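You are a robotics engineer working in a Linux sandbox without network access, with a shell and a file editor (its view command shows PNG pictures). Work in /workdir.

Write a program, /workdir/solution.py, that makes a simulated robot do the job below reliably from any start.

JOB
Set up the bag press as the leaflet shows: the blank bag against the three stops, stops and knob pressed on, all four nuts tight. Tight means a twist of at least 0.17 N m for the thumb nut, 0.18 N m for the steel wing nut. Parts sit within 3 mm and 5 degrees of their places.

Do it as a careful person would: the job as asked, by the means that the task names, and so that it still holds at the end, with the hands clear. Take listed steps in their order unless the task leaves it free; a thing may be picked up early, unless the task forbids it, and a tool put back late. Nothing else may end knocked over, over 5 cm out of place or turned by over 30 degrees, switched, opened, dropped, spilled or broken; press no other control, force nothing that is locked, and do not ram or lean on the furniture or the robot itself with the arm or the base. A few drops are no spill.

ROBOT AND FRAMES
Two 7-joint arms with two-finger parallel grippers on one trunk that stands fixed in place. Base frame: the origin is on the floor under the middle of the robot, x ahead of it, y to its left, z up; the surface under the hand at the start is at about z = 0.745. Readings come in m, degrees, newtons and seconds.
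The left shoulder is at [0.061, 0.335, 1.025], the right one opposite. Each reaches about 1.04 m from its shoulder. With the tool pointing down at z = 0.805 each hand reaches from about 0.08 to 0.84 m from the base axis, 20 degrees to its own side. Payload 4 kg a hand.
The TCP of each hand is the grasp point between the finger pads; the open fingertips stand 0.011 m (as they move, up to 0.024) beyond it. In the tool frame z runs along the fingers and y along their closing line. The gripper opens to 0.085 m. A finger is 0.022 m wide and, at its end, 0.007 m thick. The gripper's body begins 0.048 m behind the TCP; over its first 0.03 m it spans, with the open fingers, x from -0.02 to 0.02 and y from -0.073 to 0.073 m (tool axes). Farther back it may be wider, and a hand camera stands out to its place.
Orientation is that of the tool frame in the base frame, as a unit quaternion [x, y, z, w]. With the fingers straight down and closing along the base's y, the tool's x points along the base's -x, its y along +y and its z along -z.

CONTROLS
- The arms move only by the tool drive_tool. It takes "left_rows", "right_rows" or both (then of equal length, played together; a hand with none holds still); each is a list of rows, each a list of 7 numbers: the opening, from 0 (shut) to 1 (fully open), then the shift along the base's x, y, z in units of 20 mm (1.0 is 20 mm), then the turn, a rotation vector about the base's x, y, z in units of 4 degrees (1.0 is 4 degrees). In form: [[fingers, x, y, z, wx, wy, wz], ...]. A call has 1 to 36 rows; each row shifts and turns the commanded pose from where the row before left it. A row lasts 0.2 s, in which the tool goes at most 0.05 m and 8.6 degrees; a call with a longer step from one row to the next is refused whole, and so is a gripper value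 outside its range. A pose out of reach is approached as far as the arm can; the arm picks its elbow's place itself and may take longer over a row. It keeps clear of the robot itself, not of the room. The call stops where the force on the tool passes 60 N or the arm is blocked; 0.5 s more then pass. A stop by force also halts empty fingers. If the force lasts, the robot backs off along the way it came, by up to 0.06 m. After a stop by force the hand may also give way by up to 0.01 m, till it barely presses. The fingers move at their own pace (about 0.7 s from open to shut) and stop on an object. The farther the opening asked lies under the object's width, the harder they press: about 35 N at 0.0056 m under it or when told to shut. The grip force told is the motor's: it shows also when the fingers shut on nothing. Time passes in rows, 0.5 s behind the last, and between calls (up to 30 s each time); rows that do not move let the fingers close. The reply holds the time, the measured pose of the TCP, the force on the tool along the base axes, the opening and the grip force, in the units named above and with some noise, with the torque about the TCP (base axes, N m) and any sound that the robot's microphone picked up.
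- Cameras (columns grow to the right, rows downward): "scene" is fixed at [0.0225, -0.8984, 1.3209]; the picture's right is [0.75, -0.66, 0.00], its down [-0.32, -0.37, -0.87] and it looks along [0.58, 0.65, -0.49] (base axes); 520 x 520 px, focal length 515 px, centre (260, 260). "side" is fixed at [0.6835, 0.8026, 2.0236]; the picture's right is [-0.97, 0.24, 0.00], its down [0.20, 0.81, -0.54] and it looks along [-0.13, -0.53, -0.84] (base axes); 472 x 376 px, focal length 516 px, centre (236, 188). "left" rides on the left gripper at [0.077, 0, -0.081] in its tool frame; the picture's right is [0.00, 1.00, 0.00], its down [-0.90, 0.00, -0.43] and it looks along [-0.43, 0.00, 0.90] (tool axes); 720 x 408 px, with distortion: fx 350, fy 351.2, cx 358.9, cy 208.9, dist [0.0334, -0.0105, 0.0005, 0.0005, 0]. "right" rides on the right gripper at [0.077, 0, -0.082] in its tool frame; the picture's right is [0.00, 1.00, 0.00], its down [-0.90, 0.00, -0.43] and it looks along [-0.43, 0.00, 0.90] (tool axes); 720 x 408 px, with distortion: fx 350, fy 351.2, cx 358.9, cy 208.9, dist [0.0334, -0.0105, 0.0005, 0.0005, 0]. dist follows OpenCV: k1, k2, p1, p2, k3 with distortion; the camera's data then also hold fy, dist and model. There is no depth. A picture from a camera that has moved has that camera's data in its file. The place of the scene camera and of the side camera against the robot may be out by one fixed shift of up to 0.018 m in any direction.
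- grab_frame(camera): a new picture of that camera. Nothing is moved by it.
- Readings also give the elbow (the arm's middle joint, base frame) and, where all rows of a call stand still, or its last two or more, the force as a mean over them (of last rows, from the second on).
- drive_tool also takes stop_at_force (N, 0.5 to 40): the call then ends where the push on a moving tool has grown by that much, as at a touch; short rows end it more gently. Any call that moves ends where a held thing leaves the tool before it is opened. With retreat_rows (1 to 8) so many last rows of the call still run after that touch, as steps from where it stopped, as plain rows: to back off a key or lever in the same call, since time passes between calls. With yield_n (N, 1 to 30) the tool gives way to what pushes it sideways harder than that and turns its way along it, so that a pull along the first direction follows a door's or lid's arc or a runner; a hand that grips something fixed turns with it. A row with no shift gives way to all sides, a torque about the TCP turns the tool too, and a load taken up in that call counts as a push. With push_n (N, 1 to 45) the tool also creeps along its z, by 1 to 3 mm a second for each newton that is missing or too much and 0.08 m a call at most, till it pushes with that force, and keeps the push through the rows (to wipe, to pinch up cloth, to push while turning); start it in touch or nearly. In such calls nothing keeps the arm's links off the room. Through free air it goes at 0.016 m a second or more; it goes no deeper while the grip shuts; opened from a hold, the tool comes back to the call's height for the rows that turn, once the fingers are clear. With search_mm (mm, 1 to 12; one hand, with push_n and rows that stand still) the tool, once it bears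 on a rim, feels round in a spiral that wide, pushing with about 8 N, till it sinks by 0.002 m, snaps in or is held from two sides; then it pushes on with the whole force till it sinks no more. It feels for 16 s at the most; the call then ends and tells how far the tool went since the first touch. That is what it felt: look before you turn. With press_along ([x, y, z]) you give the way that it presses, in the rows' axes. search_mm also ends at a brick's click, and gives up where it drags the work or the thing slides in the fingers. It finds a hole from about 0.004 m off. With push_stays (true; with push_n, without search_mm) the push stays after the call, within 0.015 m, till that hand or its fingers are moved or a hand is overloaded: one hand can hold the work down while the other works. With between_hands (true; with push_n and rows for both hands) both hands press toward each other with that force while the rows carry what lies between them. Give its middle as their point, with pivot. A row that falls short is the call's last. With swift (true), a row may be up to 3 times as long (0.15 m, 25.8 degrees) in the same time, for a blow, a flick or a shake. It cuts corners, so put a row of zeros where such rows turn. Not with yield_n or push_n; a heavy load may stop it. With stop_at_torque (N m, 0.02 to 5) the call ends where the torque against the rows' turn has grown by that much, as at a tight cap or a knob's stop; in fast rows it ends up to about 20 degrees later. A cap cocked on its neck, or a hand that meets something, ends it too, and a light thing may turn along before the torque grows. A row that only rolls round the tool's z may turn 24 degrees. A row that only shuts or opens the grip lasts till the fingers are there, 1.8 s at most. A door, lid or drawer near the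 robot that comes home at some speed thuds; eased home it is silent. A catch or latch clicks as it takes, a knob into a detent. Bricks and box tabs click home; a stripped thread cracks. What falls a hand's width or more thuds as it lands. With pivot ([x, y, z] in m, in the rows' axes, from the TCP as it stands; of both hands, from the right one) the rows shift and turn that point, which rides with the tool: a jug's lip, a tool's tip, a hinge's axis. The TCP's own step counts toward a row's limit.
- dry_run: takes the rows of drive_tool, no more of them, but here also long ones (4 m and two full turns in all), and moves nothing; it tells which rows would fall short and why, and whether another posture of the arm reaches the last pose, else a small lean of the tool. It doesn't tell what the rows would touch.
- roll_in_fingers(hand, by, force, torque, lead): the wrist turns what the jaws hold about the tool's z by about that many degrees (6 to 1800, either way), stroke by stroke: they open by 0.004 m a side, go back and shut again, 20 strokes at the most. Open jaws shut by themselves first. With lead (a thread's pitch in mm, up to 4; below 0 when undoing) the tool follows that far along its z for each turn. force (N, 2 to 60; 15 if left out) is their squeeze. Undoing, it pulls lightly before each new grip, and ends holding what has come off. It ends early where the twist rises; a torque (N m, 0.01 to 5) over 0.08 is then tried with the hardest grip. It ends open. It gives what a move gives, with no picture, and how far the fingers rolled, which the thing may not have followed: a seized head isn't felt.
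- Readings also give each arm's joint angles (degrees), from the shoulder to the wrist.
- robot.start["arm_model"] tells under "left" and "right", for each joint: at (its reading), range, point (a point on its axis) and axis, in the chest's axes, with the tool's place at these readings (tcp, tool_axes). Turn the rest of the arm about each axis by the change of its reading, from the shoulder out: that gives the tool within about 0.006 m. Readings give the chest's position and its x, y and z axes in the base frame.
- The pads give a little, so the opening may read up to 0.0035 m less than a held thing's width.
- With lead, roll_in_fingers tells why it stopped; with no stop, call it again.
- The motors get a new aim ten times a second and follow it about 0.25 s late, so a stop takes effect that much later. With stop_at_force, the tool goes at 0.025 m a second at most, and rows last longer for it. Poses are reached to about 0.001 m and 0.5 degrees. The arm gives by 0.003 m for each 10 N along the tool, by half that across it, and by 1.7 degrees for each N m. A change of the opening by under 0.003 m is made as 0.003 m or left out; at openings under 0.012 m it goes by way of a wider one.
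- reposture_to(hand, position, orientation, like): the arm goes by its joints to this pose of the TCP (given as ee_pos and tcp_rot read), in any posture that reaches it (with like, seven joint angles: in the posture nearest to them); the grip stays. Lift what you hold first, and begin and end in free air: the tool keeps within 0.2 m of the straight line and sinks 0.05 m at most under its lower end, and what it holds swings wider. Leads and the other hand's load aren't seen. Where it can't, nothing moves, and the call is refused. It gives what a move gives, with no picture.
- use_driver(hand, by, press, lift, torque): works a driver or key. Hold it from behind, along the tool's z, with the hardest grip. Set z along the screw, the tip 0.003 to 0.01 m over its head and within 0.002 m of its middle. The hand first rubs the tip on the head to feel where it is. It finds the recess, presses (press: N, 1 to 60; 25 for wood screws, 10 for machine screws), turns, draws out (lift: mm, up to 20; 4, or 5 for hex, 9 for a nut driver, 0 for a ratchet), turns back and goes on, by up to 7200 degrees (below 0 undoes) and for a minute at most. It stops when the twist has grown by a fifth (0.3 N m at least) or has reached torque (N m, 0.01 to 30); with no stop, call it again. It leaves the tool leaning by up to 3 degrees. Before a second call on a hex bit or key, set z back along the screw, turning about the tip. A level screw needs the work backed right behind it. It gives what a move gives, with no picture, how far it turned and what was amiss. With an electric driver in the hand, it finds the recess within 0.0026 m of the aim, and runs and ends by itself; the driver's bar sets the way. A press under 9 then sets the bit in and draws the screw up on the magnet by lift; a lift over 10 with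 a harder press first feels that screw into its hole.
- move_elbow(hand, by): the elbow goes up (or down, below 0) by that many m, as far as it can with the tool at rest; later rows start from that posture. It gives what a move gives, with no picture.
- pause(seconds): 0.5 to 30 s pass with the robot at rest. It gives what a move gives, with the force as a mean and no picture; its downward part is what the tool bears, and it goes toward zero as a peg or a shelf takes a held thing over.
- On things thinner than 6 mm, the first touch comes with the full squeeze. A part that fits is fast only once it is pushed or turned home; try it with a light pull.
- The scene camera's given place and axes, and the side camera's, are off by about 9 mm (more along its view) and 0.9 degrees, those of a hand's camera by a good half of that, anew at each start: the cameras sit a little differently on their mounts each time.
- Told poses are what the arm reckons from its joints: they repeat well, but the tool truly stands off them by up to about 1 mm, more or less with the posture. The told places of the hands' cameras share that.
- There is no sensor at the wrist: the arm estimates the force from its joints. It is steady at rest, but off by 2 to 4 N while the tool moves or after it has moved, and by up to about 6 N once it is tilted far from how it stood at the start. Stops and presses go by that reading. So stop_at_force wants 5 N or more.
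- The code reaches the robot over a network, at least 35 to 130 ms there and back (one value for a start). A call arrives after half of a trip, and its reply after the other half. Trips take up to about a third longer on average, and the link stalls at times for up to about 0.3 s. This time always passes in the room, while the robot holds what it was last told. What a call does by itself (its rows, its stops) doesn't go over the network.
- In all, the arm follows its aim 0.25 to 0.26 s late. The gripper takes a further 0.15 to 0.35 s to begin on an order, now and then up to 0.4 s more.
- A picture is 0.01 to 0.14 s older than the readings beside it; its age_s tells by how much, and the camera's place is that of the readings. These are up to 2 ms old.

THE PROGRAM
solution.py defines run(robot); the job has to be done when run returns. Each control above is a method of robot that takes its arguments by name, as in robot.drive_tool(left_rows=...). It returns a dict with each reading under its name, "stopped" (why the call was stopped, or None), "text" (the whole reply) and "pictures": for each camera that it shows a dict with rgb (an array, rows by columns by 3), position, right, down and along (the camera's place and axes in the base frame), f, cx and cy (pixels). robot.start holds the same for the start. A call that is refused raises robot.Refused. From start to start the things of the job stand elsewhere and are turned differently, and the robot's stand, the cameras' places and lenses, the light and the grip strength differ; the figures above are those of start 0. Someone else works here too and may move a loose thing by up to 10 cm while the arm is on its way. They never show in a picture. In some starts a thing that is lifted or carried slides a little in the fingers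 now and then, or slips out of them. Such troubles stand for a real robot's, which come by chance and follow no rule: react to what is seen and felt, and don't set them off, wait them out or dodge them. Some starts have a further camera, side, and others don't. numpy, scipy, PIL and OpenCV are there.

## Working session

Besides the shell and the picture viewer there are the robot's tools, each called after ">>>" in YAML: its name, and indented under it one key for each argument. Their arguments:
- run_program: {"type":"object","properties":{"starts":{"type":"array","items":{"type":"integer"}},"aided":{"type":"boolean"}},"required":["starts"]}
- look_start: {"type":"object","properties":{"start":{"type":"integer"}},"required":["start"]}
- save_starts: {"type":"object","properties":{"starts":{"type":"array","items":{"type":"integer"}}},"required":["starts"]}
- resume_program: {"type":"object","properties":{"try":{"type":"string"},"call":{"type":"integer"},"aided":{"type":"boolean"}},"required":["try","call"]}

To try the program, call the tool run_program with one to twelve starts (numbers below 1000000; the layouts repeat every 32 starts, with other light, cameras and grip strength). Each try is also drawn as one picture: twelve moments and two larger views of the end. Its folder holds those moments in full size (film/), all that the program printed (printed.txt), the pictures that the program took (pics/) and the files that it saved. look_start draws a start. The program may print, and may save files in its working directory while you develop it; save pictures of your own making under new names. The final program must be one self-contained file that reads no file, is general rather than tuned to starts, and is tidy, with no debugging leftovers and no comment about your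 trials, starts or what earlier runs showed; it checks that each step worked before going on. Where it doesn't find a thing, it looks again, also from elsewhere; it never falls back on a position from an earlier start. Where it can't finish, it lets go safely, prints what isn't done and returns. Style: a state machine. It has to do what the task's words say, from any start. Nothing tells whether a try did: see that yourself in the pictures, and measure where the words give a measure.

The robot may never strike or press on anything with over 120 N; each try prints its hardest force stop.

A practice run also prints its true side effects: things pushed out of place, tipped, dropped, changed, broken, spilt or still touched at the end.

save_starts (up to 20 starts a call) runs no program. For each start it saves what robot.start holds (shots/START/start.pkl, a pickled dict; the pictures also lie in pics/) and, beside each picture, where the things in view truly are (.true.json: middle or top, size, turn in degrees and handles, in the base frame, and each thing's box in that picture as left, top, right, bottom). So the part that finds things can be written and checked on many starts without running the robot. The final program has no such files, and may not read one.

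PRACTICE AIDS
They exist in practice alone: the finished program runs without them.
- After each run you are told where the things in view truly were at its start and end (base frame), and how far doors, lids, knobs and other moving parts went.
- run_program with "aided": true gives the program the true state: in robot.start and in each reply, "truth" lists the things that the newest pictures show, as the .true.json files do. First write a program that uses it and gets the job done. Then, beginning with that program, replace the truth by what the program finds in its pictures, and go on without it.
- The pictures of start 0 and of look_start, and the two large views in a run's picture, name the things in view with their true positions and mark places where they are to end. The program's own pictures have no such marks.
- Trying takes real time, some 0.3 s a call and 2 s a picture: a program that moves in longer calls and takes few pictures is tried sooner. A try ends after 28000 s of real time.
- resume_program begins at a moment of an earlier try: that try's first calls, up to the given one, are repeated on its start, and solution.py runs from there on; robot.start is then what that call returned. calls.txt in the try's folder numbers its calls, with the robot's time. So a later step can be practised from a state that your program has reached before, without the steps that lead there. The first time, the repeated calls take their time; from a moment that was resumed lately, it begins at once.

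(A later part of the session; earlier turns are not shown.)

```bash
cd /workdir; cat src/f_world.py
```

```text
# ---------------------------------------------------------------- what is known of the bench

RESTING, FREE = (6, 6, 0.8, 0.7, 0.7, 15), (6, 6, 5, 15, 15, 15)
DOUBTFUL, SURE = 0.6, 0.85
BENCH, BAG_CORNER = (-570, 570, -215, 380), (-480, -180, 20, 290)
STANDING = Pose((0, 0, 0.061), turn(X, 93))
PINS_OF = {PLATE: PLATE_PINS, BAR: BAR_PINS, SCREEN: SCREEN_PINS}


def best(things):
    return max(things, key=lambda thing: thing.rating, default=None)


def nearest_resting(kind, pose):
    """The resting that is most like this pose, and the thing's own direction that points up in it."""
    ways = [(resting, same.R.T @ resting.R[2]) for resting in kind.restings for same in kind.same]
    return min(ways, key=lambda way: angle_between(way[1], pose.R[2]))


@functools.cache
def pins_near(base, x, y):
    """The shape of the base's pins round this spot (m), or None."""
    pins = [pin for pin in PINS_OF[base] if np.hypot(*(pin[:, :2].mean(0) * MM - (x, y))) < 0.02]
    return Shape(pins, step=0.7) if pins else None


class World:
    """The things found so far, each where it was last seen."""

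    def __init__(self):
        self.things, self.hunches = [], []
        self.plate = self.mat = None

    def all(self, *kinds):
        return [thing for thing in self.things if thing.kind in kinds]

    def one(self, kind):
        return self.plate if kind is PLATE else self.all(kind)[0]

    def loose(self, *kinds):
        return [thing for thing in self.all(*kinds) if not thing.seated]

    def others(self, *things):
        return [thing for thing in self.things if thing not in things]

    def forget(self, *things):
        self.things = self.others(*things)

    def without(self, *things):
        world = copy.copy(self)
        world.forget(*things)
        return world

    def missing(self, kind):
        return len(self.all(kind)) < kind.count

    def area(self, x0, x1, y0, y1, z, cell):
        """A chart of this part of the bench, given in mm in the plate's frame."""
        corners = self.plate.pose(box(x0, x1, y0, y1, 0, 0) * MM)
        return Chart(corners.min(0), corners.max(0), z, cell)

    def ground(self, points, *but):
        """The height of the bench, the mat, the plate or the screen under the points."""
        level = np.full(len(points), BENCH_LEVEL)
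        for surface in (self.mat, self.plate):
            inside = (np.abs(surface.pose.inv(points)[:, :2]) < surface.shape.corners[:, :2].max(0)).all(1)
            level[inside] = surface.pose.p[2]
        for screen in self.all(SCREEN):
            if screen not in but and screen.pose.tilt < 5:
                beyond_mesh = (np.abs(screen.pose.inv(points)[:, :2]) - (0.08, 0.075)).max(1)
                level = np.where(beyond_mesh < 0.02, screen.pose.p[2] + 0.02 * (beyond_mesh > 0), level)
        return level

    def levels(self, place, reach):
        """The heights on which a thing near this place may lie."""
        return sorted(set(self.ground(place + lathe([(0, 0), (reach, 0)], sides=8))))

    def dress(self, views, *but):
        """The views, knowing of all things but these."""
        for view in views:
            view.surfaces = [surface for surface in (self.mat, self.plate) if surface]
        return [view.among(self.others(*but)) for view in views]

    def overlap(self, thing, *but):
        """The share of the thing that would lie inside other things."""
        points = thing.pose(thing.shape.points)
        inside = points[:, 2] < self.ground(points, thing, *but) - 4 * MM
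        for other in self.others(thing, *but):
            if np.linalg.norm(other.place - thing.place) < other.shape.radius + thing.shape.radius:
                inside |= other.shape.contains(other.pose.inv(points), -0.5 * MM)
        return inside.mean()

    def clearance(self, boxes, pose, *but, enough=0.02):
        """How far these boxes stay from the ground and from all things but these."""
        corners, back = pose(box_corners(boxes)), pose.inv
        gap = min(enough, (corners[:, 2] - self.ground(corners, *self.all(SCREEN))).min())
        things = [self.plate] + self.others(*but)
        roughly = box_gaps(back([thing.place for thing in things]), boxes) - [thing.shape.radius for thing in things]
        for thing in itertools.compress(things, roughly < gap):
            gap = min(gap, box_gaps((back @ thing.pose)(thing.shape.points), boxes).min(),
                      thing.shape.gaps(thing.pose.inv(corners)).min())
        return gap

    def has_room(self, thing, pose):
        """Whether the thing could stand here, on one level and clear of all else."""
        return (np.ptp(self.ground(pose(thing.shape.corners), thing)) < MM
                and self.clearance(thing.shape.boxes, pose.raised(0.02), thing) > 6 * MM
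                and self.overlap(Thing(thing.kind, pose), thing) == 0)

    def free_spots(self, thing, wishes, highest=PLATE_LEVEL):
        """For each wished place, a level spot near it with room for the thing."""
        chart = self.area(*BENCH, 0, 5 * MM)
        level = self.ground(chart.grid.reshape(-1, 3), *self.all(SCREEN)).reshape(chart.shape).astype(np.float32)
        free = ((cv2.dilate(level, None) == cv2.erode(level, None)) & (level > MAT_LEVEL - MM) & (level < highest + MM)).astype(np.uint8)
        for other in self.others(thing):
            for piece in other.shape.pieces:
                cells = (other.pose(piece)[:, :2] - chart.low) / chart.cell
                cv2.fillConvexPoly(free, cv2.convexHull(np.round(cells[:, ::-1]).astype(np.int32)), 0)
        room = cv2.distanceTransform(free, cv2.DIST_L2, 3) * chart.cell - min(thing.shape.radius, 0.05)
        costs = [np.linalg.norm(chart.grid[..., :2] - wish[:2], axis=2) / 0.1 + 3 * ramp(room, 0.06, 0.01) + 9 * (room < 0.01)
                 for wish in wishes]
        cells = {np.unravel_index(cost.argmin(), chart.shape) for cost in costs}
        return [np.r_[chart.grid[cell][:2], level[cell]] for cell in sorted(cells)]

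    # ------------------------------------------------------------ small parts

    def likeliest(self, sightings):
        """The sightings in order: first the one that is best borne out, explains most, and lies as things do."""
        most = max(thing.evidence for thing in sightings) + 1

        def likelihood(thing):
            resting, up = nearest_resting(thing.kind, thing.pose)
            on_a_step = len(self.levels(thing.place, thing.shape.radius)) > 1
            propped = ramp(angle_between(up, thing.pose.R[2]), 2, 6) * (0.03 if on_a_step else 0.1)
            return (thing.rating + 0.3 * np.log((thing.evidence + 1) / most) + 0.08 * (resting is thing.kind.restings[0])
                    - propped - self.overlap(thing))

        return sorted(sightings, key=likelihood, reverse=True)

    def settle(self, thing, eye):
        """Slides the thing along the line of sight till it touches the ground; pictures tell its distance least well."""
        up = nearest_resting(thing.kind, thing.pose)[1]
        if angle_between(up, thing.pose.R[2]) < 4 and thing.kind in SMALL_KINDS:
            thing.pose = thing.pose.turned(Rotation.align_vectors([Z], [thing.pose.R @ up])[0].as_matrix(), thing.place)
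        points = thing.pose(thing.shape.points)
        gaps = [(points[:, 2] - self.ground(points + shift, thing)).min() for shift in lathe([(0, 0), (2 * MM, 0)], sides=4)]
        gap, sight = min(gaps, key=abs), unit(eye - thing.place)
        if abs(gap) < 5 * MM:
            thing.pose = thing.pose.shifted(-gap * sight / sight[2])

    def identify(self, views, kinds, place, thorough=False, hints=()):
        """The small part of one of these kinds that best explains what shows at this place."""
        views = nearest_views(views, place, 3)
        if not views:
            return None
        levels = self.levels(place, 0.015)

        def guesses(ways, count):
            ranked = {kind: silhouette_guesses(views, kind, place, ways(kind)) for kind in kinds}
            most = max(found[0][0] for found in ranked.values())
            return [(kind, pose) for kind in kinds for cover, pose in ranked[kind][:count] if cover >= min(0.6 * most, most)]

        found = [sighting(views, kind, fit(views[:2], kind.shape, pose, RESTING, (5, 3, 2)))
                 for kind, pose in guesses(lambda kind: [way.raised(z) for way in kind.restings for z in levels], 14)]
        found += [sighting(views, thing.kind, fit(views, thing.shape, thing.pose, RESTING)) for thing in hints]
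        found = self.likeliest(found)[:4]
        if len(views) > 1 and found[0].rating > 0.4:
            found += [sighting(views, thing.kind, fit(views, thing.shape, thing.pose, FREE, (5, 4, 3, 2, 2))) for thing in found]
            if thorough and best(found).rating < 1:
                found += [sighting(views, kind, fit(views, kind.shape, pose, FREE, (8, 6, 4, 3, 2, 2)))
                          for kind, pose in guesses(lambda kind: [way.raised(levels[0]) for way in kind.leanings], 40)]
        return self.likeliest(found)[0]

    def spot_small_parts(self, views, kinds, anywhere=False, patience=12):
        """Adds the missing parts of these kinds that the views clearly show; unclear patches become hunches."""
        flat = self.all(BAG, SCREEN) if anywhere else []
        chart, tried = self.area(*BENCH, MAT_LEVEL + 8 * MM, 1.5 * MM), []
        for tone, place in colour_patches(self.dress(views, *flat), chart, sorted({kind.tone for kind in kinds})):
            alike = lookalikes(tone)
            taken = any(np.linalg.norm((thing.place - place)[:2]) < thing.shape.radius for thing in self.all(*SMALL_KINDS))
            again = any(alike == kinds_tried and np.linalg.norm(place - there) < 0.012 for kinds_tried, there in tried)
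            printed = not anywhere and any((np.abs(screen.pose.inv(place)[:2]) < 0.1).all() for screen in self.all(SCREEN))
            if taken or again or printed or not patience or not any(self.missing(kind) for kind in alike if kind in kinds):
                continue
            tried.append((alike, place))
            place = np.r_[place[:2], self.ground(place[None])[0] + 8 * MM]
            thing = self.identify(self.dress(views, *flat), alike, place)
            if not (thing and self.admit(thing, SURE)):
                self.hunches.append((thing.rating - 0.05 * len(self.hunches) if thing else 0.0, alike, place))
                patience -= 1

    def admit(self, thing, least):
        """Adds a sighting that is good enough; if there are then too many of its kind, the worst one goes."""
        if thing.rating < least or self.overlap(thing) > 0.2:
            return False
        self.things.append(thing)
        self.forget(*sorted(self.all(thing.kind), key=lambda other: (other.seated, other.rating))[:-thing.kind.count])
        return True

    # ------------------------------------------------------------ large things

    def sight(self, views, kind, pose, slack):
        """A sighting of a large thing near this pose."""
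        near = clearest_views(self.dress(views), kind.shape, pose, 4 if kind.shape.radius < 0.2 else len(views))
        return sighting(near, kind, fit(near, kind.shape, pose, slack, (8, 5, 3, 2, 2)))

    def sight_large(self, views, kind, restings, area, yaws, count=5):
        """Sightings of a large thing that rests in one of these ways within the area."""
        found = []
        for resting in restings:
            points = resting(kind.shape.points)
            lengths = np.array([np.sum(np.abs(points[:, 2] - z) < 2 * MM) for z in points[:, 2]])
            height = points[lengths > 0.5 * lengths.max(), 2].max()
            middle = resting.inv(points[np.abs(points[:, 2] - height) < 2 * MM].mean(0))
            for pose in outline_candidates(self.dress(views), kind.shape, resting, height, area, yaws, count):
                for flip in (0, 180) if np.ptp(yaws) > 150 and kind is not SCREEN else (0,):
                    found.append(self.sight(views, kind, pose.turned(turn(Z, flip), pose(middle)), (8, 8, 0.3, 0.7, 0.7, 3)))
        return found

    def pin_score(self, views, screen, pose):
        """How well the views show the screen's pin where this pose puts it."""
        pin = pins_near(SCREEN, *SCREEN_PINS[0][:, :2].mean(0) * MM)
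        views = clearest_views(self.dress(views, screen), pin, pose, 4)
        return edge_score(views, pin, fit(views, pin, pose, (1, 1, 0.3, 0.01, 0.01, 0.01), (3, 2)))

    def spot_large(self, views, kind, area=BENCH, all_ways=False, hints=()):
        """Adds this large loose thing if the views show it within the area."""
        restings = kind.restings if all_ways or kind is SQUEEGEE else kind.restings[:1]
        yaws = range(0, 180, 2 if kind.shape.radius > 0.1 else 4)
        chart = self.area(*area, MAT_LEVEL, 2.5 * MM)
        if kind is BAG:
            yaw = round(self.plate.pose.yaw)
            found = self.sight_large(views, BAG, [STANDING], chart, range(yaw - 30, yaw + 31, 2))
            found += [self.sight(views, BAG, best(found).pose @ placed(x * MM), RESTING) for x in (-24, -12, 12, 24)]
        else:
            found = self.sight_large([view.among([self.plate]) for view in views], kind, restings, chart, yaws)
        if all_ways:
            found += self.sight_large(views, kind, restings, self.area(-150, 150, -150, 150, PLATE_LEVEL, 2.5 * MM), yaws)
        found += [self.sight(views, kind, pose, slack) for pose in hints for slack in (RESTING, FREE)]
        thing = best(thing for thing in found if self.overlap(thing) < 0.15)
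        if not thing or thing.rating < DOUBTFUL + 0.1 * (kind is BAR):
            return None
        if kind is SCREEN:
            thing.pose = max((thing.pose @ way for way in TWO_WAYS), key=lambda pose: self.pin_score(views, thing, pose))
        if kind is BAG and thing.pose.tilt > 60:
            self.things.append(Thing(BAG_STAND, placed(*thing.pose((0, -0.05, 0))[:2], MAT_LEVEL, thing.pose.yaw)))
        self.things.append(thing)
        return thing

    def spot_again(self, views, thing):
        """Looks for the thing at its last place; it is forgotten, and what is seen there is added and returned."""
        self.forget(thing, *self.all(BAG_STAND) * (thing.kind is BAG and thing.pose.tilt > 60))
        if thing.kind not in SMALL_KINDS:
            x, y, _ = self.plate.pose.inv(thing.place) / MM
            return self.spot_large(views, thing.kind, (x - 120, x + 120, y - 120, y + 120), thing.troubles > 0, [thing.pose])
        return self.spot_at(views, lookalikes(thing.kind.tone), thing.place, [thing])

    def spot_at(self, views, kinds, place, hints=()):
        """Adds the small part that close views show at this place, and returns it."""
        thing = self.identify(self.dress(views), kinds, place, True, hints)
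        if thing:
            self.settle(thing, np.mean([view.pose.p for view in views], 0))
        return thing if thing and self.admit(thing, SURE) else None

    def spot_plate(self, views):
        """Finds the plate roughly; till the mat and the leaflet are found, all the room behind it counts as taken."""
        middle = colour_peak(views, "green", Chart((0.1, -0.6), (1.1, 0.6), PLATE_LEVEL, 6 * MM), 0.29)
        plate = best(self.sight_large(views, PLATE, [placed(z=PLATE_THICKNESS)],
                                      Chart(middle - 0.05, middle + 0.05, MAT_LEVEL, 3 * MM), range(-120, -59, 2)))
        if plate and plate.rating > DOUBTFUL:
            self.plate = Thing(PLATE, placed(*plate.pose.p[:2], PLATE_LEVEL, plate.pose.yaw))
            self.mat = Thing(MAT, self.plate.pose.raised(-PLATE_THICKNESS))
            self.things = [Thing(EASEL, self.mat.pose @ placed(x, 0.17)) for x in (-0.05, 0.05)]

    def track_plate(self, views):
        """Finds where the plate has been shifted to; what is fitted to it has gone along."""
        riders = [self.plate] + self.all(PINS) + [thing for thing in self.things if thing.seated]
        yaw, middle = round(self.plate.pose.yaw), self.plate.pose.p[:2]
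        found = [self.sight(views, PLATE, self.plate.pose, (4, 4, 0.05, 0.005, 0.005, 1))]
        if found[0].rating < SURE:
            found += self.without(*riders).sight_large(views, PLATE, [placed(z=PLATE_THICKNESS)],
                                                       Chart(middle - 0.12, middle + 0.12, MAT_LEVEL, 3 * MM), range(yaw - 20, yaw + 21, 2))
        seen = best(found)
        log("plate", (seen.pose.p - self.plate.pose.p) / MM, seen.pose.yaw - self.plate.pose.yaw, [it.rating for it in found])  #DEV
        if seen.rating > DOUBTFUL:
            motion = placed(*seen.pose.p[:2], PLATE_LEVEL, seen.pose.yaw) @ self.plate.pose.inv
            for thing in riders:
                thing.pose = motion @ thing.pose

    def spot_fixtures(self, views):
        """Finds the plate exactly, the mat under it and the leaflet's easel behind it."""
        self.things = []
        self.plate.pose = fit(views, PLATE_SHAPE, self.plate.pose, (15, 15, 0.05, 0.005, 0.005, 2), (14, 8, 5, 3, 2, 2))
        self.plate.pose = placed(*self.plate.pose.p[:2], PLATE_LEVEL, self.plate.pose.yaw)
        yaw = round(self.plate.pose.yaw)
        mat = best(self.sight_large(views, MAT, [placed(z=MAT_THICKNESS)],
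                                    self.area(-200, 200, -150, 200, BENCH_LEVEL, 3 * MM), range(yaw - 6, yaw + 7), 3))
        self.mat.pose = placed(*mat.pose.p[:2], MAT_LEVEL, mat.pose.yaw)
        feet = outline_candidates(views, LEAFLET_SHAPE, Pose(), 3 * MM, self.area(-250, 250, 165, 330, MAT_LEVEL, 2.5 * MM),
                                  np.arange(yaw - 8, yaw + 8, 0.5), 3)
        near = clearest_views(views, LEAFLET_SHAPE, feet[0], 8)
        leaflet = best(sighting(near, LEAFLET, fit(near, LEAFLET_SHAPE, foot @ placed(x * MM), (10, 5, 0.3, 0.1, 0.1, 1), (12, 6, 3)))
                       for foot in feet for x in range(-60, 61, 12))
        self.things = [Thing(PINS, self.plate.pose), Thing(EASEL, leaflet.pose)]
        return min(mat.rating, leaflet.rating) > DOUBTFUL

    def spot_loose_things(self, views, kinds, all_ways=False):
        """Adds what is missing of these kinds, the large ones first."""
        for kind in kinds:
            if kind not in SMALL_KINDS and self.missing(kind):
                self.spot_large(views, kind, BAG_CORNER if kind is BAG and not all_ways else BENCH, all_ways)
        if any(self.missing(kind) for kind in kinds if kind in SMALL_KINDS):
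            self.spot_small_parts(views, [kind for kind in kinds if kind in SMALL_KINDS], all_ways)
```

```bash
cd /workdir; cat src/b_things.py; cat src/e_find.py; cat exp/devwrap.py
```

```text
# ---------------------------------------------------------------- kinds of things

ROUND = [placed(yaw=yaw) for yaw in range(0, 360, 15)]
TWO_WAYS = [Pose(), placed(yaw=180)]


class Kind:
    """A kind of thing: its shape, its pieces' colours, and the motions that leave it the same.

    A pinch is a way to grip it: the middle between the pads, the closing line, the width (mm) and a cost.
    The fingers may take it askew by one of its skews; it then swings square to them as it is lifted.
    """

    def __init__(self, name, shape, tones, pinches=(), same=(Pose(),), count=1, skews=(0,)):
        self.name, self.shape, self.pinches, self.same, self.count, self.skews = name, shape, pinches, same, count, skews
        self.tone = tones[0]
        self.spots = [(tone, *self._face_spots(piece))
                      for tone, piece in zip(itertools.chain(tones, itertools.repeat(tones[-1])), shape.pieces) if tone]

    def _face_spots(self, piece):
        """Points spread over a piece's bare faces, with their normals."""
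        hull, random = ConvexHull(piece), np.random.default_rng(0)
        a, b, c = piece[hull.simplices].transpose(1, 0, 2)
        area = np.linalg.norm(np.cross(b - a, c - a), axis=1)
        face = random.choice(len(area), int(np.clip(area.sum() / (8 * MM) ** 2, 6, 80)), p=area / area.sum())
        points = np.einsum("nk,nkd->nd", random.dirichlet((1, 1, 1), len(face)), piece[hull.simplices[face]])
        normals = hull.equations[face, :3]
        bare = ~self.shape.contains(points + 0.2 * MM * normals)
        for centre, _, radius in self.shape.marks:
            bare &= np.linalg.norm(points - centre, axis=1) > radius + MM
        return points[bare], normals[bare]

    def lying(self, downs, apart):
        """It on the level z = 0 with its middle over the origin, once for each distinct one of its own directions down."""
        found = []
        for down in downs:
            if all(angle_between(same.R @ down, -pose.R[2]) > apart for same in self.same for pose in found):
                R = Rotation.align_vectors([-Z], [down])[0].as_matrix()
                found.append(Pose(np.r_[-(R @ self.shape.centre)[:2], -(self.shape.corners @ R[2]).min()], R))
        return found

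    def restings(self):
        """The ways in which it stays lying on a level surface; upright comes first."""
        low, high = self.shape.corners.min(0), self.shape.corners.max(0)
        inside = low + (high - low) * np.random.default_rng(0).random((4000, 3))
        corners = self.shape.corners - inside[self.shape.contains(inside)].mean(0)
        downs = []
        for *down, height in sorted(np.unique(ConvexHull(corners).equations.round(6), axis=0), key=lambda plane: plane[2]):
            foot = self.lying([np.array(down)], 0)[0].R @ corners[corners @ down + height > -0.05 * MM].T
            if ConvexHull(foot[:2].T, qhull_options="QJ").equations[:, 2].max() < 0.03 * height:
                downs.append(np.array(down))
        return self.lying(downs, 9)

    def holds(self):
        return Grasps(self, False)

    def takes(self):
        return Grasps(self, True) if any(self.skews) else self.holds

    def leanings(self):
        """All the other ways in which it may lie when something props it up."""
        return self.lying(unit(np.random.default_rng(0).normal(size=(300, 3))), 24)


class Grasps:
    """All poses of the tool, in a thing's frame, at which the fingers hold one of its pinches, or else take it."""

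    def __init__(self, kind, taking):
        found = []
        for middle, axis, width, cost in kind.pinches:
            across, middle = Z if axis[2] == 0 else np.cross(axis, X), np.array(middle) * MM
            for side, angle, depth in itertools.product((1, -1), range(0, 360, 5), (0, 2.5, 5, 8, 11)):
                along = turn(axis, angle) @ -across
                tool = Pose(middle + (depth * MM - fingertip(width * MM)) * along, np.c_[np.cross(side * axis, along), side * axis, along])
                if box_gaps(tool.inv(kind.shape.points[::2]), hand_boxes((width + 4) * MM)).min() > 1.2 * MM:
                    for skew in kind.skews:
                        pose = tool.turned(turn(tool.R[:, 0], skew * taking), middle)
                        found.append((pose.p, pose.R, (width + abs(skew * taking) / 3) * MM, cost + 1.2 * ((depth - 9) / 9) ** 2 + abs(skew) / 6))
        self.p, self.R, self.width, self.cost = map(np.array, zip(*found))

    def __getitem__(self, index):
        return Pose(self.p[index], self.R[index])

    def at(self, poses):
        """The tool's places and rotations, by grasp and by pose of the thing."""
        p, R = np.array([pose.p for pose in poses]), np.array([pose.R for pose in poses])
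        return p + np.einsum("sij,gj->gsi", R, self.p), R @ self.R[:, None]


class Thing:
    def __init__(self, kind, pose, rating=0.0):
        self.kind, self.shape, self.pose, self.rating = kind, kind.shape, pose, rating
        self.seated, self.evidence, self.troubles, self.in_hand = False, 0.0, 0, None

    @property
    def place(self):
        return self.pose(self.shape.centre)


PLATE = Kind("plate", PLATE_SHAPE, ["green", "wood"])
PINS = Kind("plate's pins", PINS_SHAPE, [None])
MAT = Kind("mat", MAT_SHAPE, ["plain"])
LEAFLET = Kind("leaflet", LEAFLET_SHAPE, ["plain"])
EASEL = Kind("leaflet's easel", EASEL_SHAPE, [None])
HOLDER = Kind("holder", HOLDER_SHAPE, ["wood"])
BAG_STAND = Kind("bag's stand", BAG_STAND_SHAPE, ["wood"])
STOP = Kind("stop", STOP_SHAPE, ["yellow"], [((0, 0, 10), X, 18, 0)], ROUND, 3)
REST = Kind("rest", REST_SHAPE, ["white"], [((0, 0, 13), X, 32, 0), ((0, 0, 13), Y, 16, 0.2), ((0, 0, 11), Z, 22, 0.5)], count=2)
BLOCK = Kind("hinge block", BLOCK_SHAPE, ["blue"],
             [((0, 6, 12), X, 24, 0), ((0, -2.5, 12), Y, 56, 0.6), ((0, 7, 10.5), Z, 21, 0.5)], count=2)
BAR = Kind("hinge bar", BAR_SHAPE, ["plain"], [((0, 8, 14), Y, 16, 0), ((0, 8, 11), Z, 22, 0.5)], skews=(0, -6, 6, -12, 12, -16, 16))
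KEEPER = Kind("keeper", KEEPER_SHAPE, ["black"],
              [((0, 7, 4.5), X, 24, 0), ((0, -12, 4.5), X, 24, 0.5), ((0, -3, 4.5), Y, 56, 0.6), ((0, -3, 4.5), Z, 9, 0.5)],
              [Pose(), Pose((0, 0, 9 * MM), turn(Y, 180))], 2)
THUMB_NUT = Kind("thumb nut", THUMB_NUT_SHAPE, ["yellow"], [((0, 0, 10.6), X, 23.4, 0)], ROUND, 2)
BAG = Kind("bag", BAG_SHAPE, ["plain"], [((x, 47, 0.5), Z, 4, abs(x) / 150) for x in (-80, -40, 0, 40)], skews=(0, -4, 4, -8, 8))
SCREEN = Kind("screen", SCREEN_SHAPE, ["wood"] * 4 + ["green", None],
              [((-90, 0, 12), X, 20, 0), ((90, 0, 12), X, 20, 0), ((0, 85, 12), Y, 20, 0.3)])
JAW = Kind("jaw", JAW_SHAPE, ["red"], [((0, -2, 4.2), X, 24, 0), ((0, -6, 4.2), Y, 40, 0.6), ((0, -10, 4.2), Z, 8.3, 0.5)], count=2)
WING_NUT = Kind("wing nut", WING_NUT_SHAPE, ["steel"], [((0, 0, 8), Y, 15, 0), ((0, 0, 17), X, 39.4, 1)], TWO_WAYS, 2)
KNOB = Kind("knob", KNOB_SHAPE, ["black"], [((0, 0, 19), X, 24, 0)], ROUND)
SQUEEGEE = Kind("squeegee", SQUEEGEE_SHAPE, ["wood", "orange"],
                [((0, 0, 55), Y, 17.2, 0), ((40, 0, 50), Y, 17.2, 0.7), ((25, 0, 32.8), Z, 65.6, 0.5)], TWO_WAYS)
SMALL_KINDS = [STOP, REST, BLOCK, KEEPER, THUMB_NUT, JAW, WING_NUT, KNOB]
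LOOSE_KINDS = [BAG, SCREEN, SQUEEGEE, HOLDER, BAR] + SMALL_KINDS


def lookalikes(tone):
    return [kind for kind in SMALL_KINDS if kind.tone == tone or {kind.tone, tone} == {"white", "steel"}]


# ---------------------------------------------------------------- finding large things by their outlines

def slope_field(image, covered):
    """Edge strength from 0 to 1, with twice the edge's direction as its phase."""
    image = np.log(image.astype(np.float32) + 20)
    square = -((cv2.Sobel(image, -1, 0, 1, scale=0.25) + 1j * cv2.Sobel(image, -1, 1, 0, scale=0.25)) ** 2).mean(2)
    return square / (np.abs(square) + (2 * EDGE_CONTRAST) ** 2) * cv2.erode(covered.astype(np.float32), np.ones((3, 3)))


def edge_field(views, chart):
    """The slope field over the chart, averaged over the views."""
    total, count = np.zeros(chart.shape, np.complex64), np.zeros(chart.shape, np.float32)
    fine = Chart(chart.low, chart.high, chart.z, chart.cell / 2)
    for view in views:
        pixels, covered = fine.pixels(view)
        field = slope_field(view.sample(pixels), covered)
        real, imaginary, weight = (cv2.GaussianBlur(a.astype(np.float32), (0, 0), 1)[::2, ::2] for a in (field.real, field.imag, covered))
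        total += real + 1j * imaginary
        count += weight
    return total / (count + 0.3)


def outline_candidates(views, shape, resting, height, area, yaws, count):
    """Poses within the area at which the shape's edges at this height coincide with edges in the pictures."""
    points, tangents = resting(shape.points), shape.tangents @ resting.R.T
    rim = (np.abs(points[:, 2] - height) < 2.5 * MM) & (np.abs(tangents[:, 2]) < 0.2) & ~shape.smooth
    points, tangents = (a[rim, 0] + 1j * a[rim, 1] for a in (points, tangents))
    lengthwise = (tangents ** 2 * np.mean(tangents ** 2).conj()).real >= 0
    weights = np.where(lengthwise, lengthwise.sum(), (~lengthwise).sum()) ** -0.8
    border = int(np.abs(points).max() / area.cell) + 2
    chart = Chart(area.low - border * area.cell, area.high + border * area.cell, area.z + height, area.cell)
    size = [fft.next_fast_len(n) for n in chart.shape]
    spectrum = fft.fft2(edge_field(views, chart), size)
    best, best_yaw = np.zeros(area.shape, np.float32), np.zeros(area.shape)
    for yaw in yaws:
        spin = np.exp(1j * np.radians(yaw))
        cells = points * spin / chart.cell
        template = np.zeros(size, np.complex64)
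        np.add.at(template, (np.round(cells.real).astype(int), np.round(cells.imag).astype(int)), weights * (tangents * spin) ** 2)
        match = fft.ifft2(spectrum * fft.fft2(template).conj()).real[border:border + area.shape[0], border:border + area.shape[1]]
        best_yaw[match > best] = yaw
        best = np.maximum(best, match)
    return [placed(*area.grid[row, column], best_yaw[row, column]) @ resting for row, column in peaks(best, 3, 0)[:count]]


def colour_peak(views, tone, chart, size):
    """The middle of the square of this size that shows most of the colour."""
    total, count = np.zeros(chart.shape, np.float32), np.full(chart.shape, 1e-3, np.float32)
    for view in views:
        pixels, covered = chart.pixels(view)
        total += view.sample(pixels, view.likeness(tone)) * covered
        count += covered
    share = cv2.blur(total / count, (round(size / chart.cell),) * 2, borderType=cv2.BORDER_CONSTANT)
    return chart.grid[np.unravel_index(share.argmax(), share.shape)]


def peaks(image, apart, least):
    """(row, column) of the local maxima, the highest first."""
    found = np.argwhere((image == cv2.dilate(image, np.ones((2 * apart + 1,) * 2, np.uint8))) & (image > least))
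    return found[np.argsort(-image[tuple(found.T)])]


# ---------------------------------------------------------------- rating a supposed thing

def facing(view, shape, pose, points, normals):
    """Which of the shape's surface points the view shows well."""
    eye = pose.inv(view.pose.p)
    shown = (unit(eye - points) * normals).sum(1) > 0.3
    shown[shown] = view.sees(pose(points[shown])) & ~shape.hides(points[shown], eye)
    return shown


def colour_score(views, kind, pose):
    """The share of the thing's visible surface that has its colour."""
    likeness = [np.zeros(1)]
    for view in views:
        for tone, points, normals in kind.spots:
            shown = facing(view, kind.shape, pose, points, normals)
            if shown.any():
                likeness.append(view.sample(view.project(pose(points[shown]))[None], view.likeness(tone))[0])
    return np.concatenate(likeness).mean()


def hole_score(views, shape, pose):
    """From 1 where the holes that should show do so, to -1 where they don't."""
    votes = []
    for view in views:
        for centre, normal, radius in shape.marks:
            if facing(view, shape, pose, centre[None], normal[None])[0]:
                u = unit(np.cross(normal, (0.6, 0.7, 0.4)))
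                ring = np.array([turn(normal, a) @ u for a in range(0, 360, 45)]) * radius
                inner, outer = view.sample(view.project(pose(centre + [0.45 * ring, 1.55 * ring]))).sum(2) + 30
                votes.append(2 * ramp(np.median(outer) / inner.mean(), 1.05, 1.35) - 1)
    return sum(votes) / (len(votes) + 1)


def sighting(views, kind, pose):
    """A supposed thing, rated by how well the pictures bear it out: about 1 where it truly is."""
    good, total = edge_support(views, kind.shape, pose)
    thing = Thing(kind, pose, good / (total + 3) + 0.4 * colour_score(views, kind, pose) + 0.15 * hole_score(views, kind.shape, pose))
    thing.evidence = good
    return thing


# ---------------------------------------------------------------- finding small things by their colour

def colour_patches(views, chart, tones):
    """Places where a patch of a small part's colour, size and crispness shows: (tone, place), the clearest first."""
    blur = lambda image, size: cv2.GaussianBlur(image, (0, 0), size / chart.cell)
    total, count = np.zeros((len(tones) + 1,) + chart.shape, np.float32), np.full(chart.shape, 1e-3, np.float32)
    for view in views:
        pixels, covered = chart.pixels(view)
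        slope = slope_field(view.sample(pixels), covered)
        crispness = blur(np.abs(slope), 9 * MM) - np.hypot(blur(slope.real, 9 * MM), blur(slope.imag, 9 * MM))
        weight = blur(covered.astype(np.float32), 5 * MM) ** 4 * covered * (0.25 / np.linalg.norm(chart.grid - view.pose.p, axis=2)) ** 4
        total += np.array([crispness] + [view.sample(pixels, view.likeness(tone)) for tone in tones]) * weight
        count += weight
    crispness, *likenesses = total / count
    found = []
    for tone, likeness in zip(tones, likenesses):
        strength = (blur(likeness, 7 * MM) - blur(likeness, 25 * MM)) * ramp(crispness, 0.05, 0.25)
        found += [(strength[row, column], tone, chart.grid[row, column])
                  for row, column in peaks(strength, round(0.012 / chart.cell), 0.07)]
    return [(tone, place) for _, tone, place in sorted(found, key=lambda patch: -patch[0])]


def nearest_views(views, place, count):
    """The nearest few views that show the place and its surroundings."""
    around = place + box(-15, 15, -15, 15, 0, 10) * MM
    showing = [view for view in views if view.sees(around).mean() > 0.8]
    return sorted(showing, key=lambda view: np.linalg.norm(view.pose.p - place))[:count]


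def clearest_views(views, shape, pose, count):
    """The few views that show most of the shape from nearest."""
    points = pose(shape.points[::max(1, len(shape.points) // 60)])
    shares = np.array([view.sees(points).mean() for view in views])
    merits = shares / [np.linalg.norm(view.pose.p - pose(shape.centre)) for view in views]
    return [views[i] for i in np.argsort(-merits)[:count] if shares[i] > 0.15]


def silhouette_guesses(views, kind, place, restings):
    """For each way of resting, the turns and places at which the thing best covers its colour in the first view."""
    view = views[0]
    middle = view.project(place)
    half = int(view.focal[0] * (kind.shape.radius + 4 * MM) / ((place - view.pose.p) @ view.pose.R[:, 2]) * 1.2)
    roam = max(8, half // 2)
    origin = np.round(middle).astype(int) - half
    likeness = cv2.getRectSubPix((view.likeness(kind.tone) - 0.4) * view.open_area, (2 * (half + roam) + 1,) * 2, tuple(origin + half + 0.0))
    guesses = []
    for resting in restings:
        period = 360 // sum(angle_between(same.R @ resting.R[2], resting.R[2]) < 1 for same in kind.same)
        tries = []
        for yaw in range(0, period, 15):
            pose = placed(*place[:2], 0, yaw) @ resting
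            mask = view.silhouette(kind.shape, pose, origin, 2 * half + 1)
            _, cover, _, corner = cv2.minMaxLoc(cv2.matchTemplate(likeness, mask, cv2.TM_CCORR))
            centre = pose(kind.shape.centre)
            moved = view.on_level(view.project(centre) + corner - roam, centre[2])[0]
            tries.append((cover, pose.shifted(moved - centre)))
        covers = np.array([cover for cover, _ in tries])
        local = np.flatnonzero((covers >= np.roll(covers, 1)) & (covers >= np.roll(covers, -1)))
        guesses += [tries[i] for i in sorted(local, key=lambda i: -covers[i])[:4]]
    return sorted(guesses, key=lambda guess: -guess[0])
import pickle,os,sys,json,time,io,traceback
_log=open('log.txt','w'); _S={'n':0,'t':0.0,'pic':0,'t0':time.time()}
def _f(x):
    if isinstance(x,np.ndarray): return '['+' '.join(_f(float(v)) for v in x.ravel())+']'
    if isinstance(x,(float,np.floating)): return f'{x:.1f}' if abs(x)>=2 else f'{x:.3f}'.rstrip('0').rstrip('.') or '0'
    if isinstance(x,(tuple,list)): return '('+' '.join(_f(v) for v in x)+')'
    return str(x).replace('\n',' / ').replace('; the commanded pose is now the measured one','').replace('it sank and bears again, or is held from two sides','sank')
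def log(*a): _log.write('   '+' '.join(_f(x) for x in a)+'\n'); _log.flush()
def log_miss(arm):
    if distance(arm.aim,arm.pose)>3.5*MM:
        t=arm.reply['text']; log('MISS',(arm.pose.p-arm.aim.p)/MM,rotation_vector(arm.pose.R@arm.aim.R.T),arm.force,t[t.index('chest axes'):].partition('\n')[2][:300])
def log_world(w):
    for t in w.things: log('  ',t.kind.name,w.plate.pose.inv(t.place)/MM,t.pose.yaw,t.pose.tilt,t.rating)
    log('plate',w.plate.pose.p,w.plate.pose.yaw,'hunches',[(r,k[0].tone,w.plate.pose.inv(p)[:2]/MM) for r,k,p in w.hunches])
def log_transfer(t):
    a,b=t.start@t.take,t.goal@t.hold
    log('transfer',t.arm.side,'final' if t.final else 'ROUGH' if t.rough else 'STAGE',t.cost,'w',t.width/MM,'pick',a.p,*yaw_and_lean(a.R),'put',b.p,*yaw_and_lean(b.R))
def show(tag,view,*pairs):
    uv=view.project(pairs[0][1](pairs[0][0].corners)); lo=np.maximum(uv.min(0)-40,0).astype(int); hi=np.minimum(uv.max(0)+40,view.size).astype(int)
    if (hi<=lo+2).any(): lo,hi=np.zeros(2,int),view.size
    s=400/max(hi-lo); im=cv2.resize(np.ascontiguousarray(view.rgb[lo[1]:hi[1],lo[0]:hi[0],::-1]),None,fx=s,fy=s,interpolation=cv2.INTER_CUBIC)
    for sh,po in pairs:
        for p in shown_edges(view,sh,po)[2]: cv2.circle(im,tuple(np.round(((p-lo+0.5)*s-0.5)*8).astype(int)),8,(255,0,255),-1,cv2.LINE_AA,3)
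    _S['pic']+=1; cv2.imwrite(f"v{_S['pic']:03d}_{tag}.jpg",im); log('pic',_S['pic'])if 0 else None
def snap(tag,arm):
    for cam in ('scene',arm.side):
        _S['pic']+=1; cv2.imwrite(f"v{_S['pic']:03d}_{tag}_{cam}.jpg",arm.robot.grab_frame(camera=cam)['pictures'][cam]['rgb'][:,:,::-1])
class _Counting:
    def __init__(s,r): s._r=r; s.start=r.start; s.Refused=r.Refused
    def __getattr__(s,name):
        def call(**kw):
            try: reply=getattr(s._r,name)(**kw)
            except s.Refused as e: log('REFUSED',name,str(e)[:300]); raise
            _S['n']+=1; _S['t']=reply.get('t',_S['t']); text=reply.get('text') or ''
            if name in('move_elbow','reposture_to'): log(name,kw.get('by'))
            if not reply.get('stopped') and ('measured one' in text or 'push_n' in kw): log('TEXT',[l for l in text.split('\n') if not l.startswith(('left','right','chest','t:'))])
            if 'heard' in text: log('HEARD',text[text.index('heard'):].split('\n')[0])
            if reply.get('stopped') and not ({'stop_at_force','push_n','stop_at_torque'}&set(kw) and 'limit' not in reply['stopped'] and 'left' not in reply['stopped'][30:]): log('STOPPED',reply['stopped'][:250])
            return reply
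        return call
_KINDS={k.name:k for k in list(globals().values()) if isinstance(k,Kind)}
_CLS={c.__name__:c for c in (Pose,Thing,World,Arm,Step,Transfer)}
def _pack(o,memo):
    if isinstance(o,Kind): return ('@kind',o.name)
    if isinstance(o,(Shape,_Counting)): return None
    if type(o).__name__ in _CLS:
        if id(o) not in memo: memo[id(o)]={'@cls':type(o).__name__}; memo[id(o)].update({k:_pack(v,memo) for k,v in vars(o).items() if k!='reply'})
        return memo[id(o)]
    if isinstance(o,(list,tuple)): return type(o)(_pack(v,memo) for v in o)
    return o
def _unpack(o,memo):
    if isinstance(o,tuple) and o and isinstance(o[0],str) and o[0]=='@kind': return _KINDS[o[1]]
    if isinstance(o,dict) and '@cls' in o:
        if id(o) not in memo:
            x=memo[id(o)]=object.__new__(_CLS[o['@cls']]); vars(x).update({k:_unpack(v,memo) for k,v in o.items() if k!='@cls'})
            if isinstance(x,Thing): x.shape=x.kind.shape
        return memo[id(o)]
    if isinstance(o,(list,tuple)): return type(o)(_unpack(v,memo) for v in o)
    return o
def _wrap(name,f):
    def state(self):
        if name in('choose','fasten','carry','seat','check','align_bag'):
            memo={}; pickle.dump((name,{k:_pack(v,memo) for k,v in vars(self).items()}),open(f"ck_{_S['n']:04d}.pkl",'wb'))
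        _log.write(f"{name} {self.steps[0].kind.name if self.steps else ''} #{_S['n']} t{_S['t']:.0f} v{_S['pic']+1} {self.arm.side if self.arm else ''}\n"); _log.flush()
        if name=='choose' and len(self.steps)<=CONF.get('until',-1): return None
        if time.time()-_S['t0']>CONF.get('real',3600): log('OUT OF TIME'); return None
        try: return f(self)
        except Trouble as e:
            log('TROUBLE',e); _S['troubles']=_S.get('troubles',0)+1
            if _S['troubles']>=CONF.get('troubles',99): return None
            raise
    return state
for _n in 'find_plate survey choose follow_hunch search inspect plan grasp carry set_down seat lay_bag fasten press screw_thumb_nut screw_wing_nut align_bag check track_plate recover give_up finish'.split():
    setattr(Job,_n,_wrap(_n,getattr(Job,_n)))
CONF=json.load(open('/workdir/tmp/conf.json')); HOOK=None
def run(robot):
    r=_Counting(robot); t0=time.time()
    if robot.start['t']>1 and CONF.get('resume'):
        found=[]
        for ck in CONF['resume']:
            name,d=pickle.load(open(ck,'rb'))
            found.append((sum(np.linalg.norm(a['pose']['p']-np.array(robot.start[a['side']+'_ee_pos'])) for a in d['arms']) if 'left_ee_pos' in robot.start else 0,ck,name,d))
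        _,ck,name,d=min(found,key=lambda f:f[0]); memo={}
        job=object.__new__(Job); vars(job).update({k:_unpack(v,memo) for k,v in d.items()}); job.robot=r; _S['n']=int(ck[-8:-4]); log('resumed',ck)
        for a in job.arms: a.robot=r; a.reply=robot.start
        if 'left_ee_pos' not in robot.start:
            rep=r.pause(seconds=.5)
            for a in job.arms: a.read(rep)
        fresh=leaflet_steps(); fresh=fresh[len(fresh)-len(job.steps):]
        job.steps=fresh if not CONF.get('keep_steps') else job.steps
        first=getattr(job,CONF.get('state') or name)
    else: job=Job(r); first=job.find_plate
    try:
        if HOOK: first=HOOK(job) or first
        if first!='end': job.run(first)
    except Exception: log(traceback.format_exc()); raise
    finally: print('left',len(job.steps),'t',round(_S['t']),'real',round(time.time()-t0),'calls',_S['n'])
```

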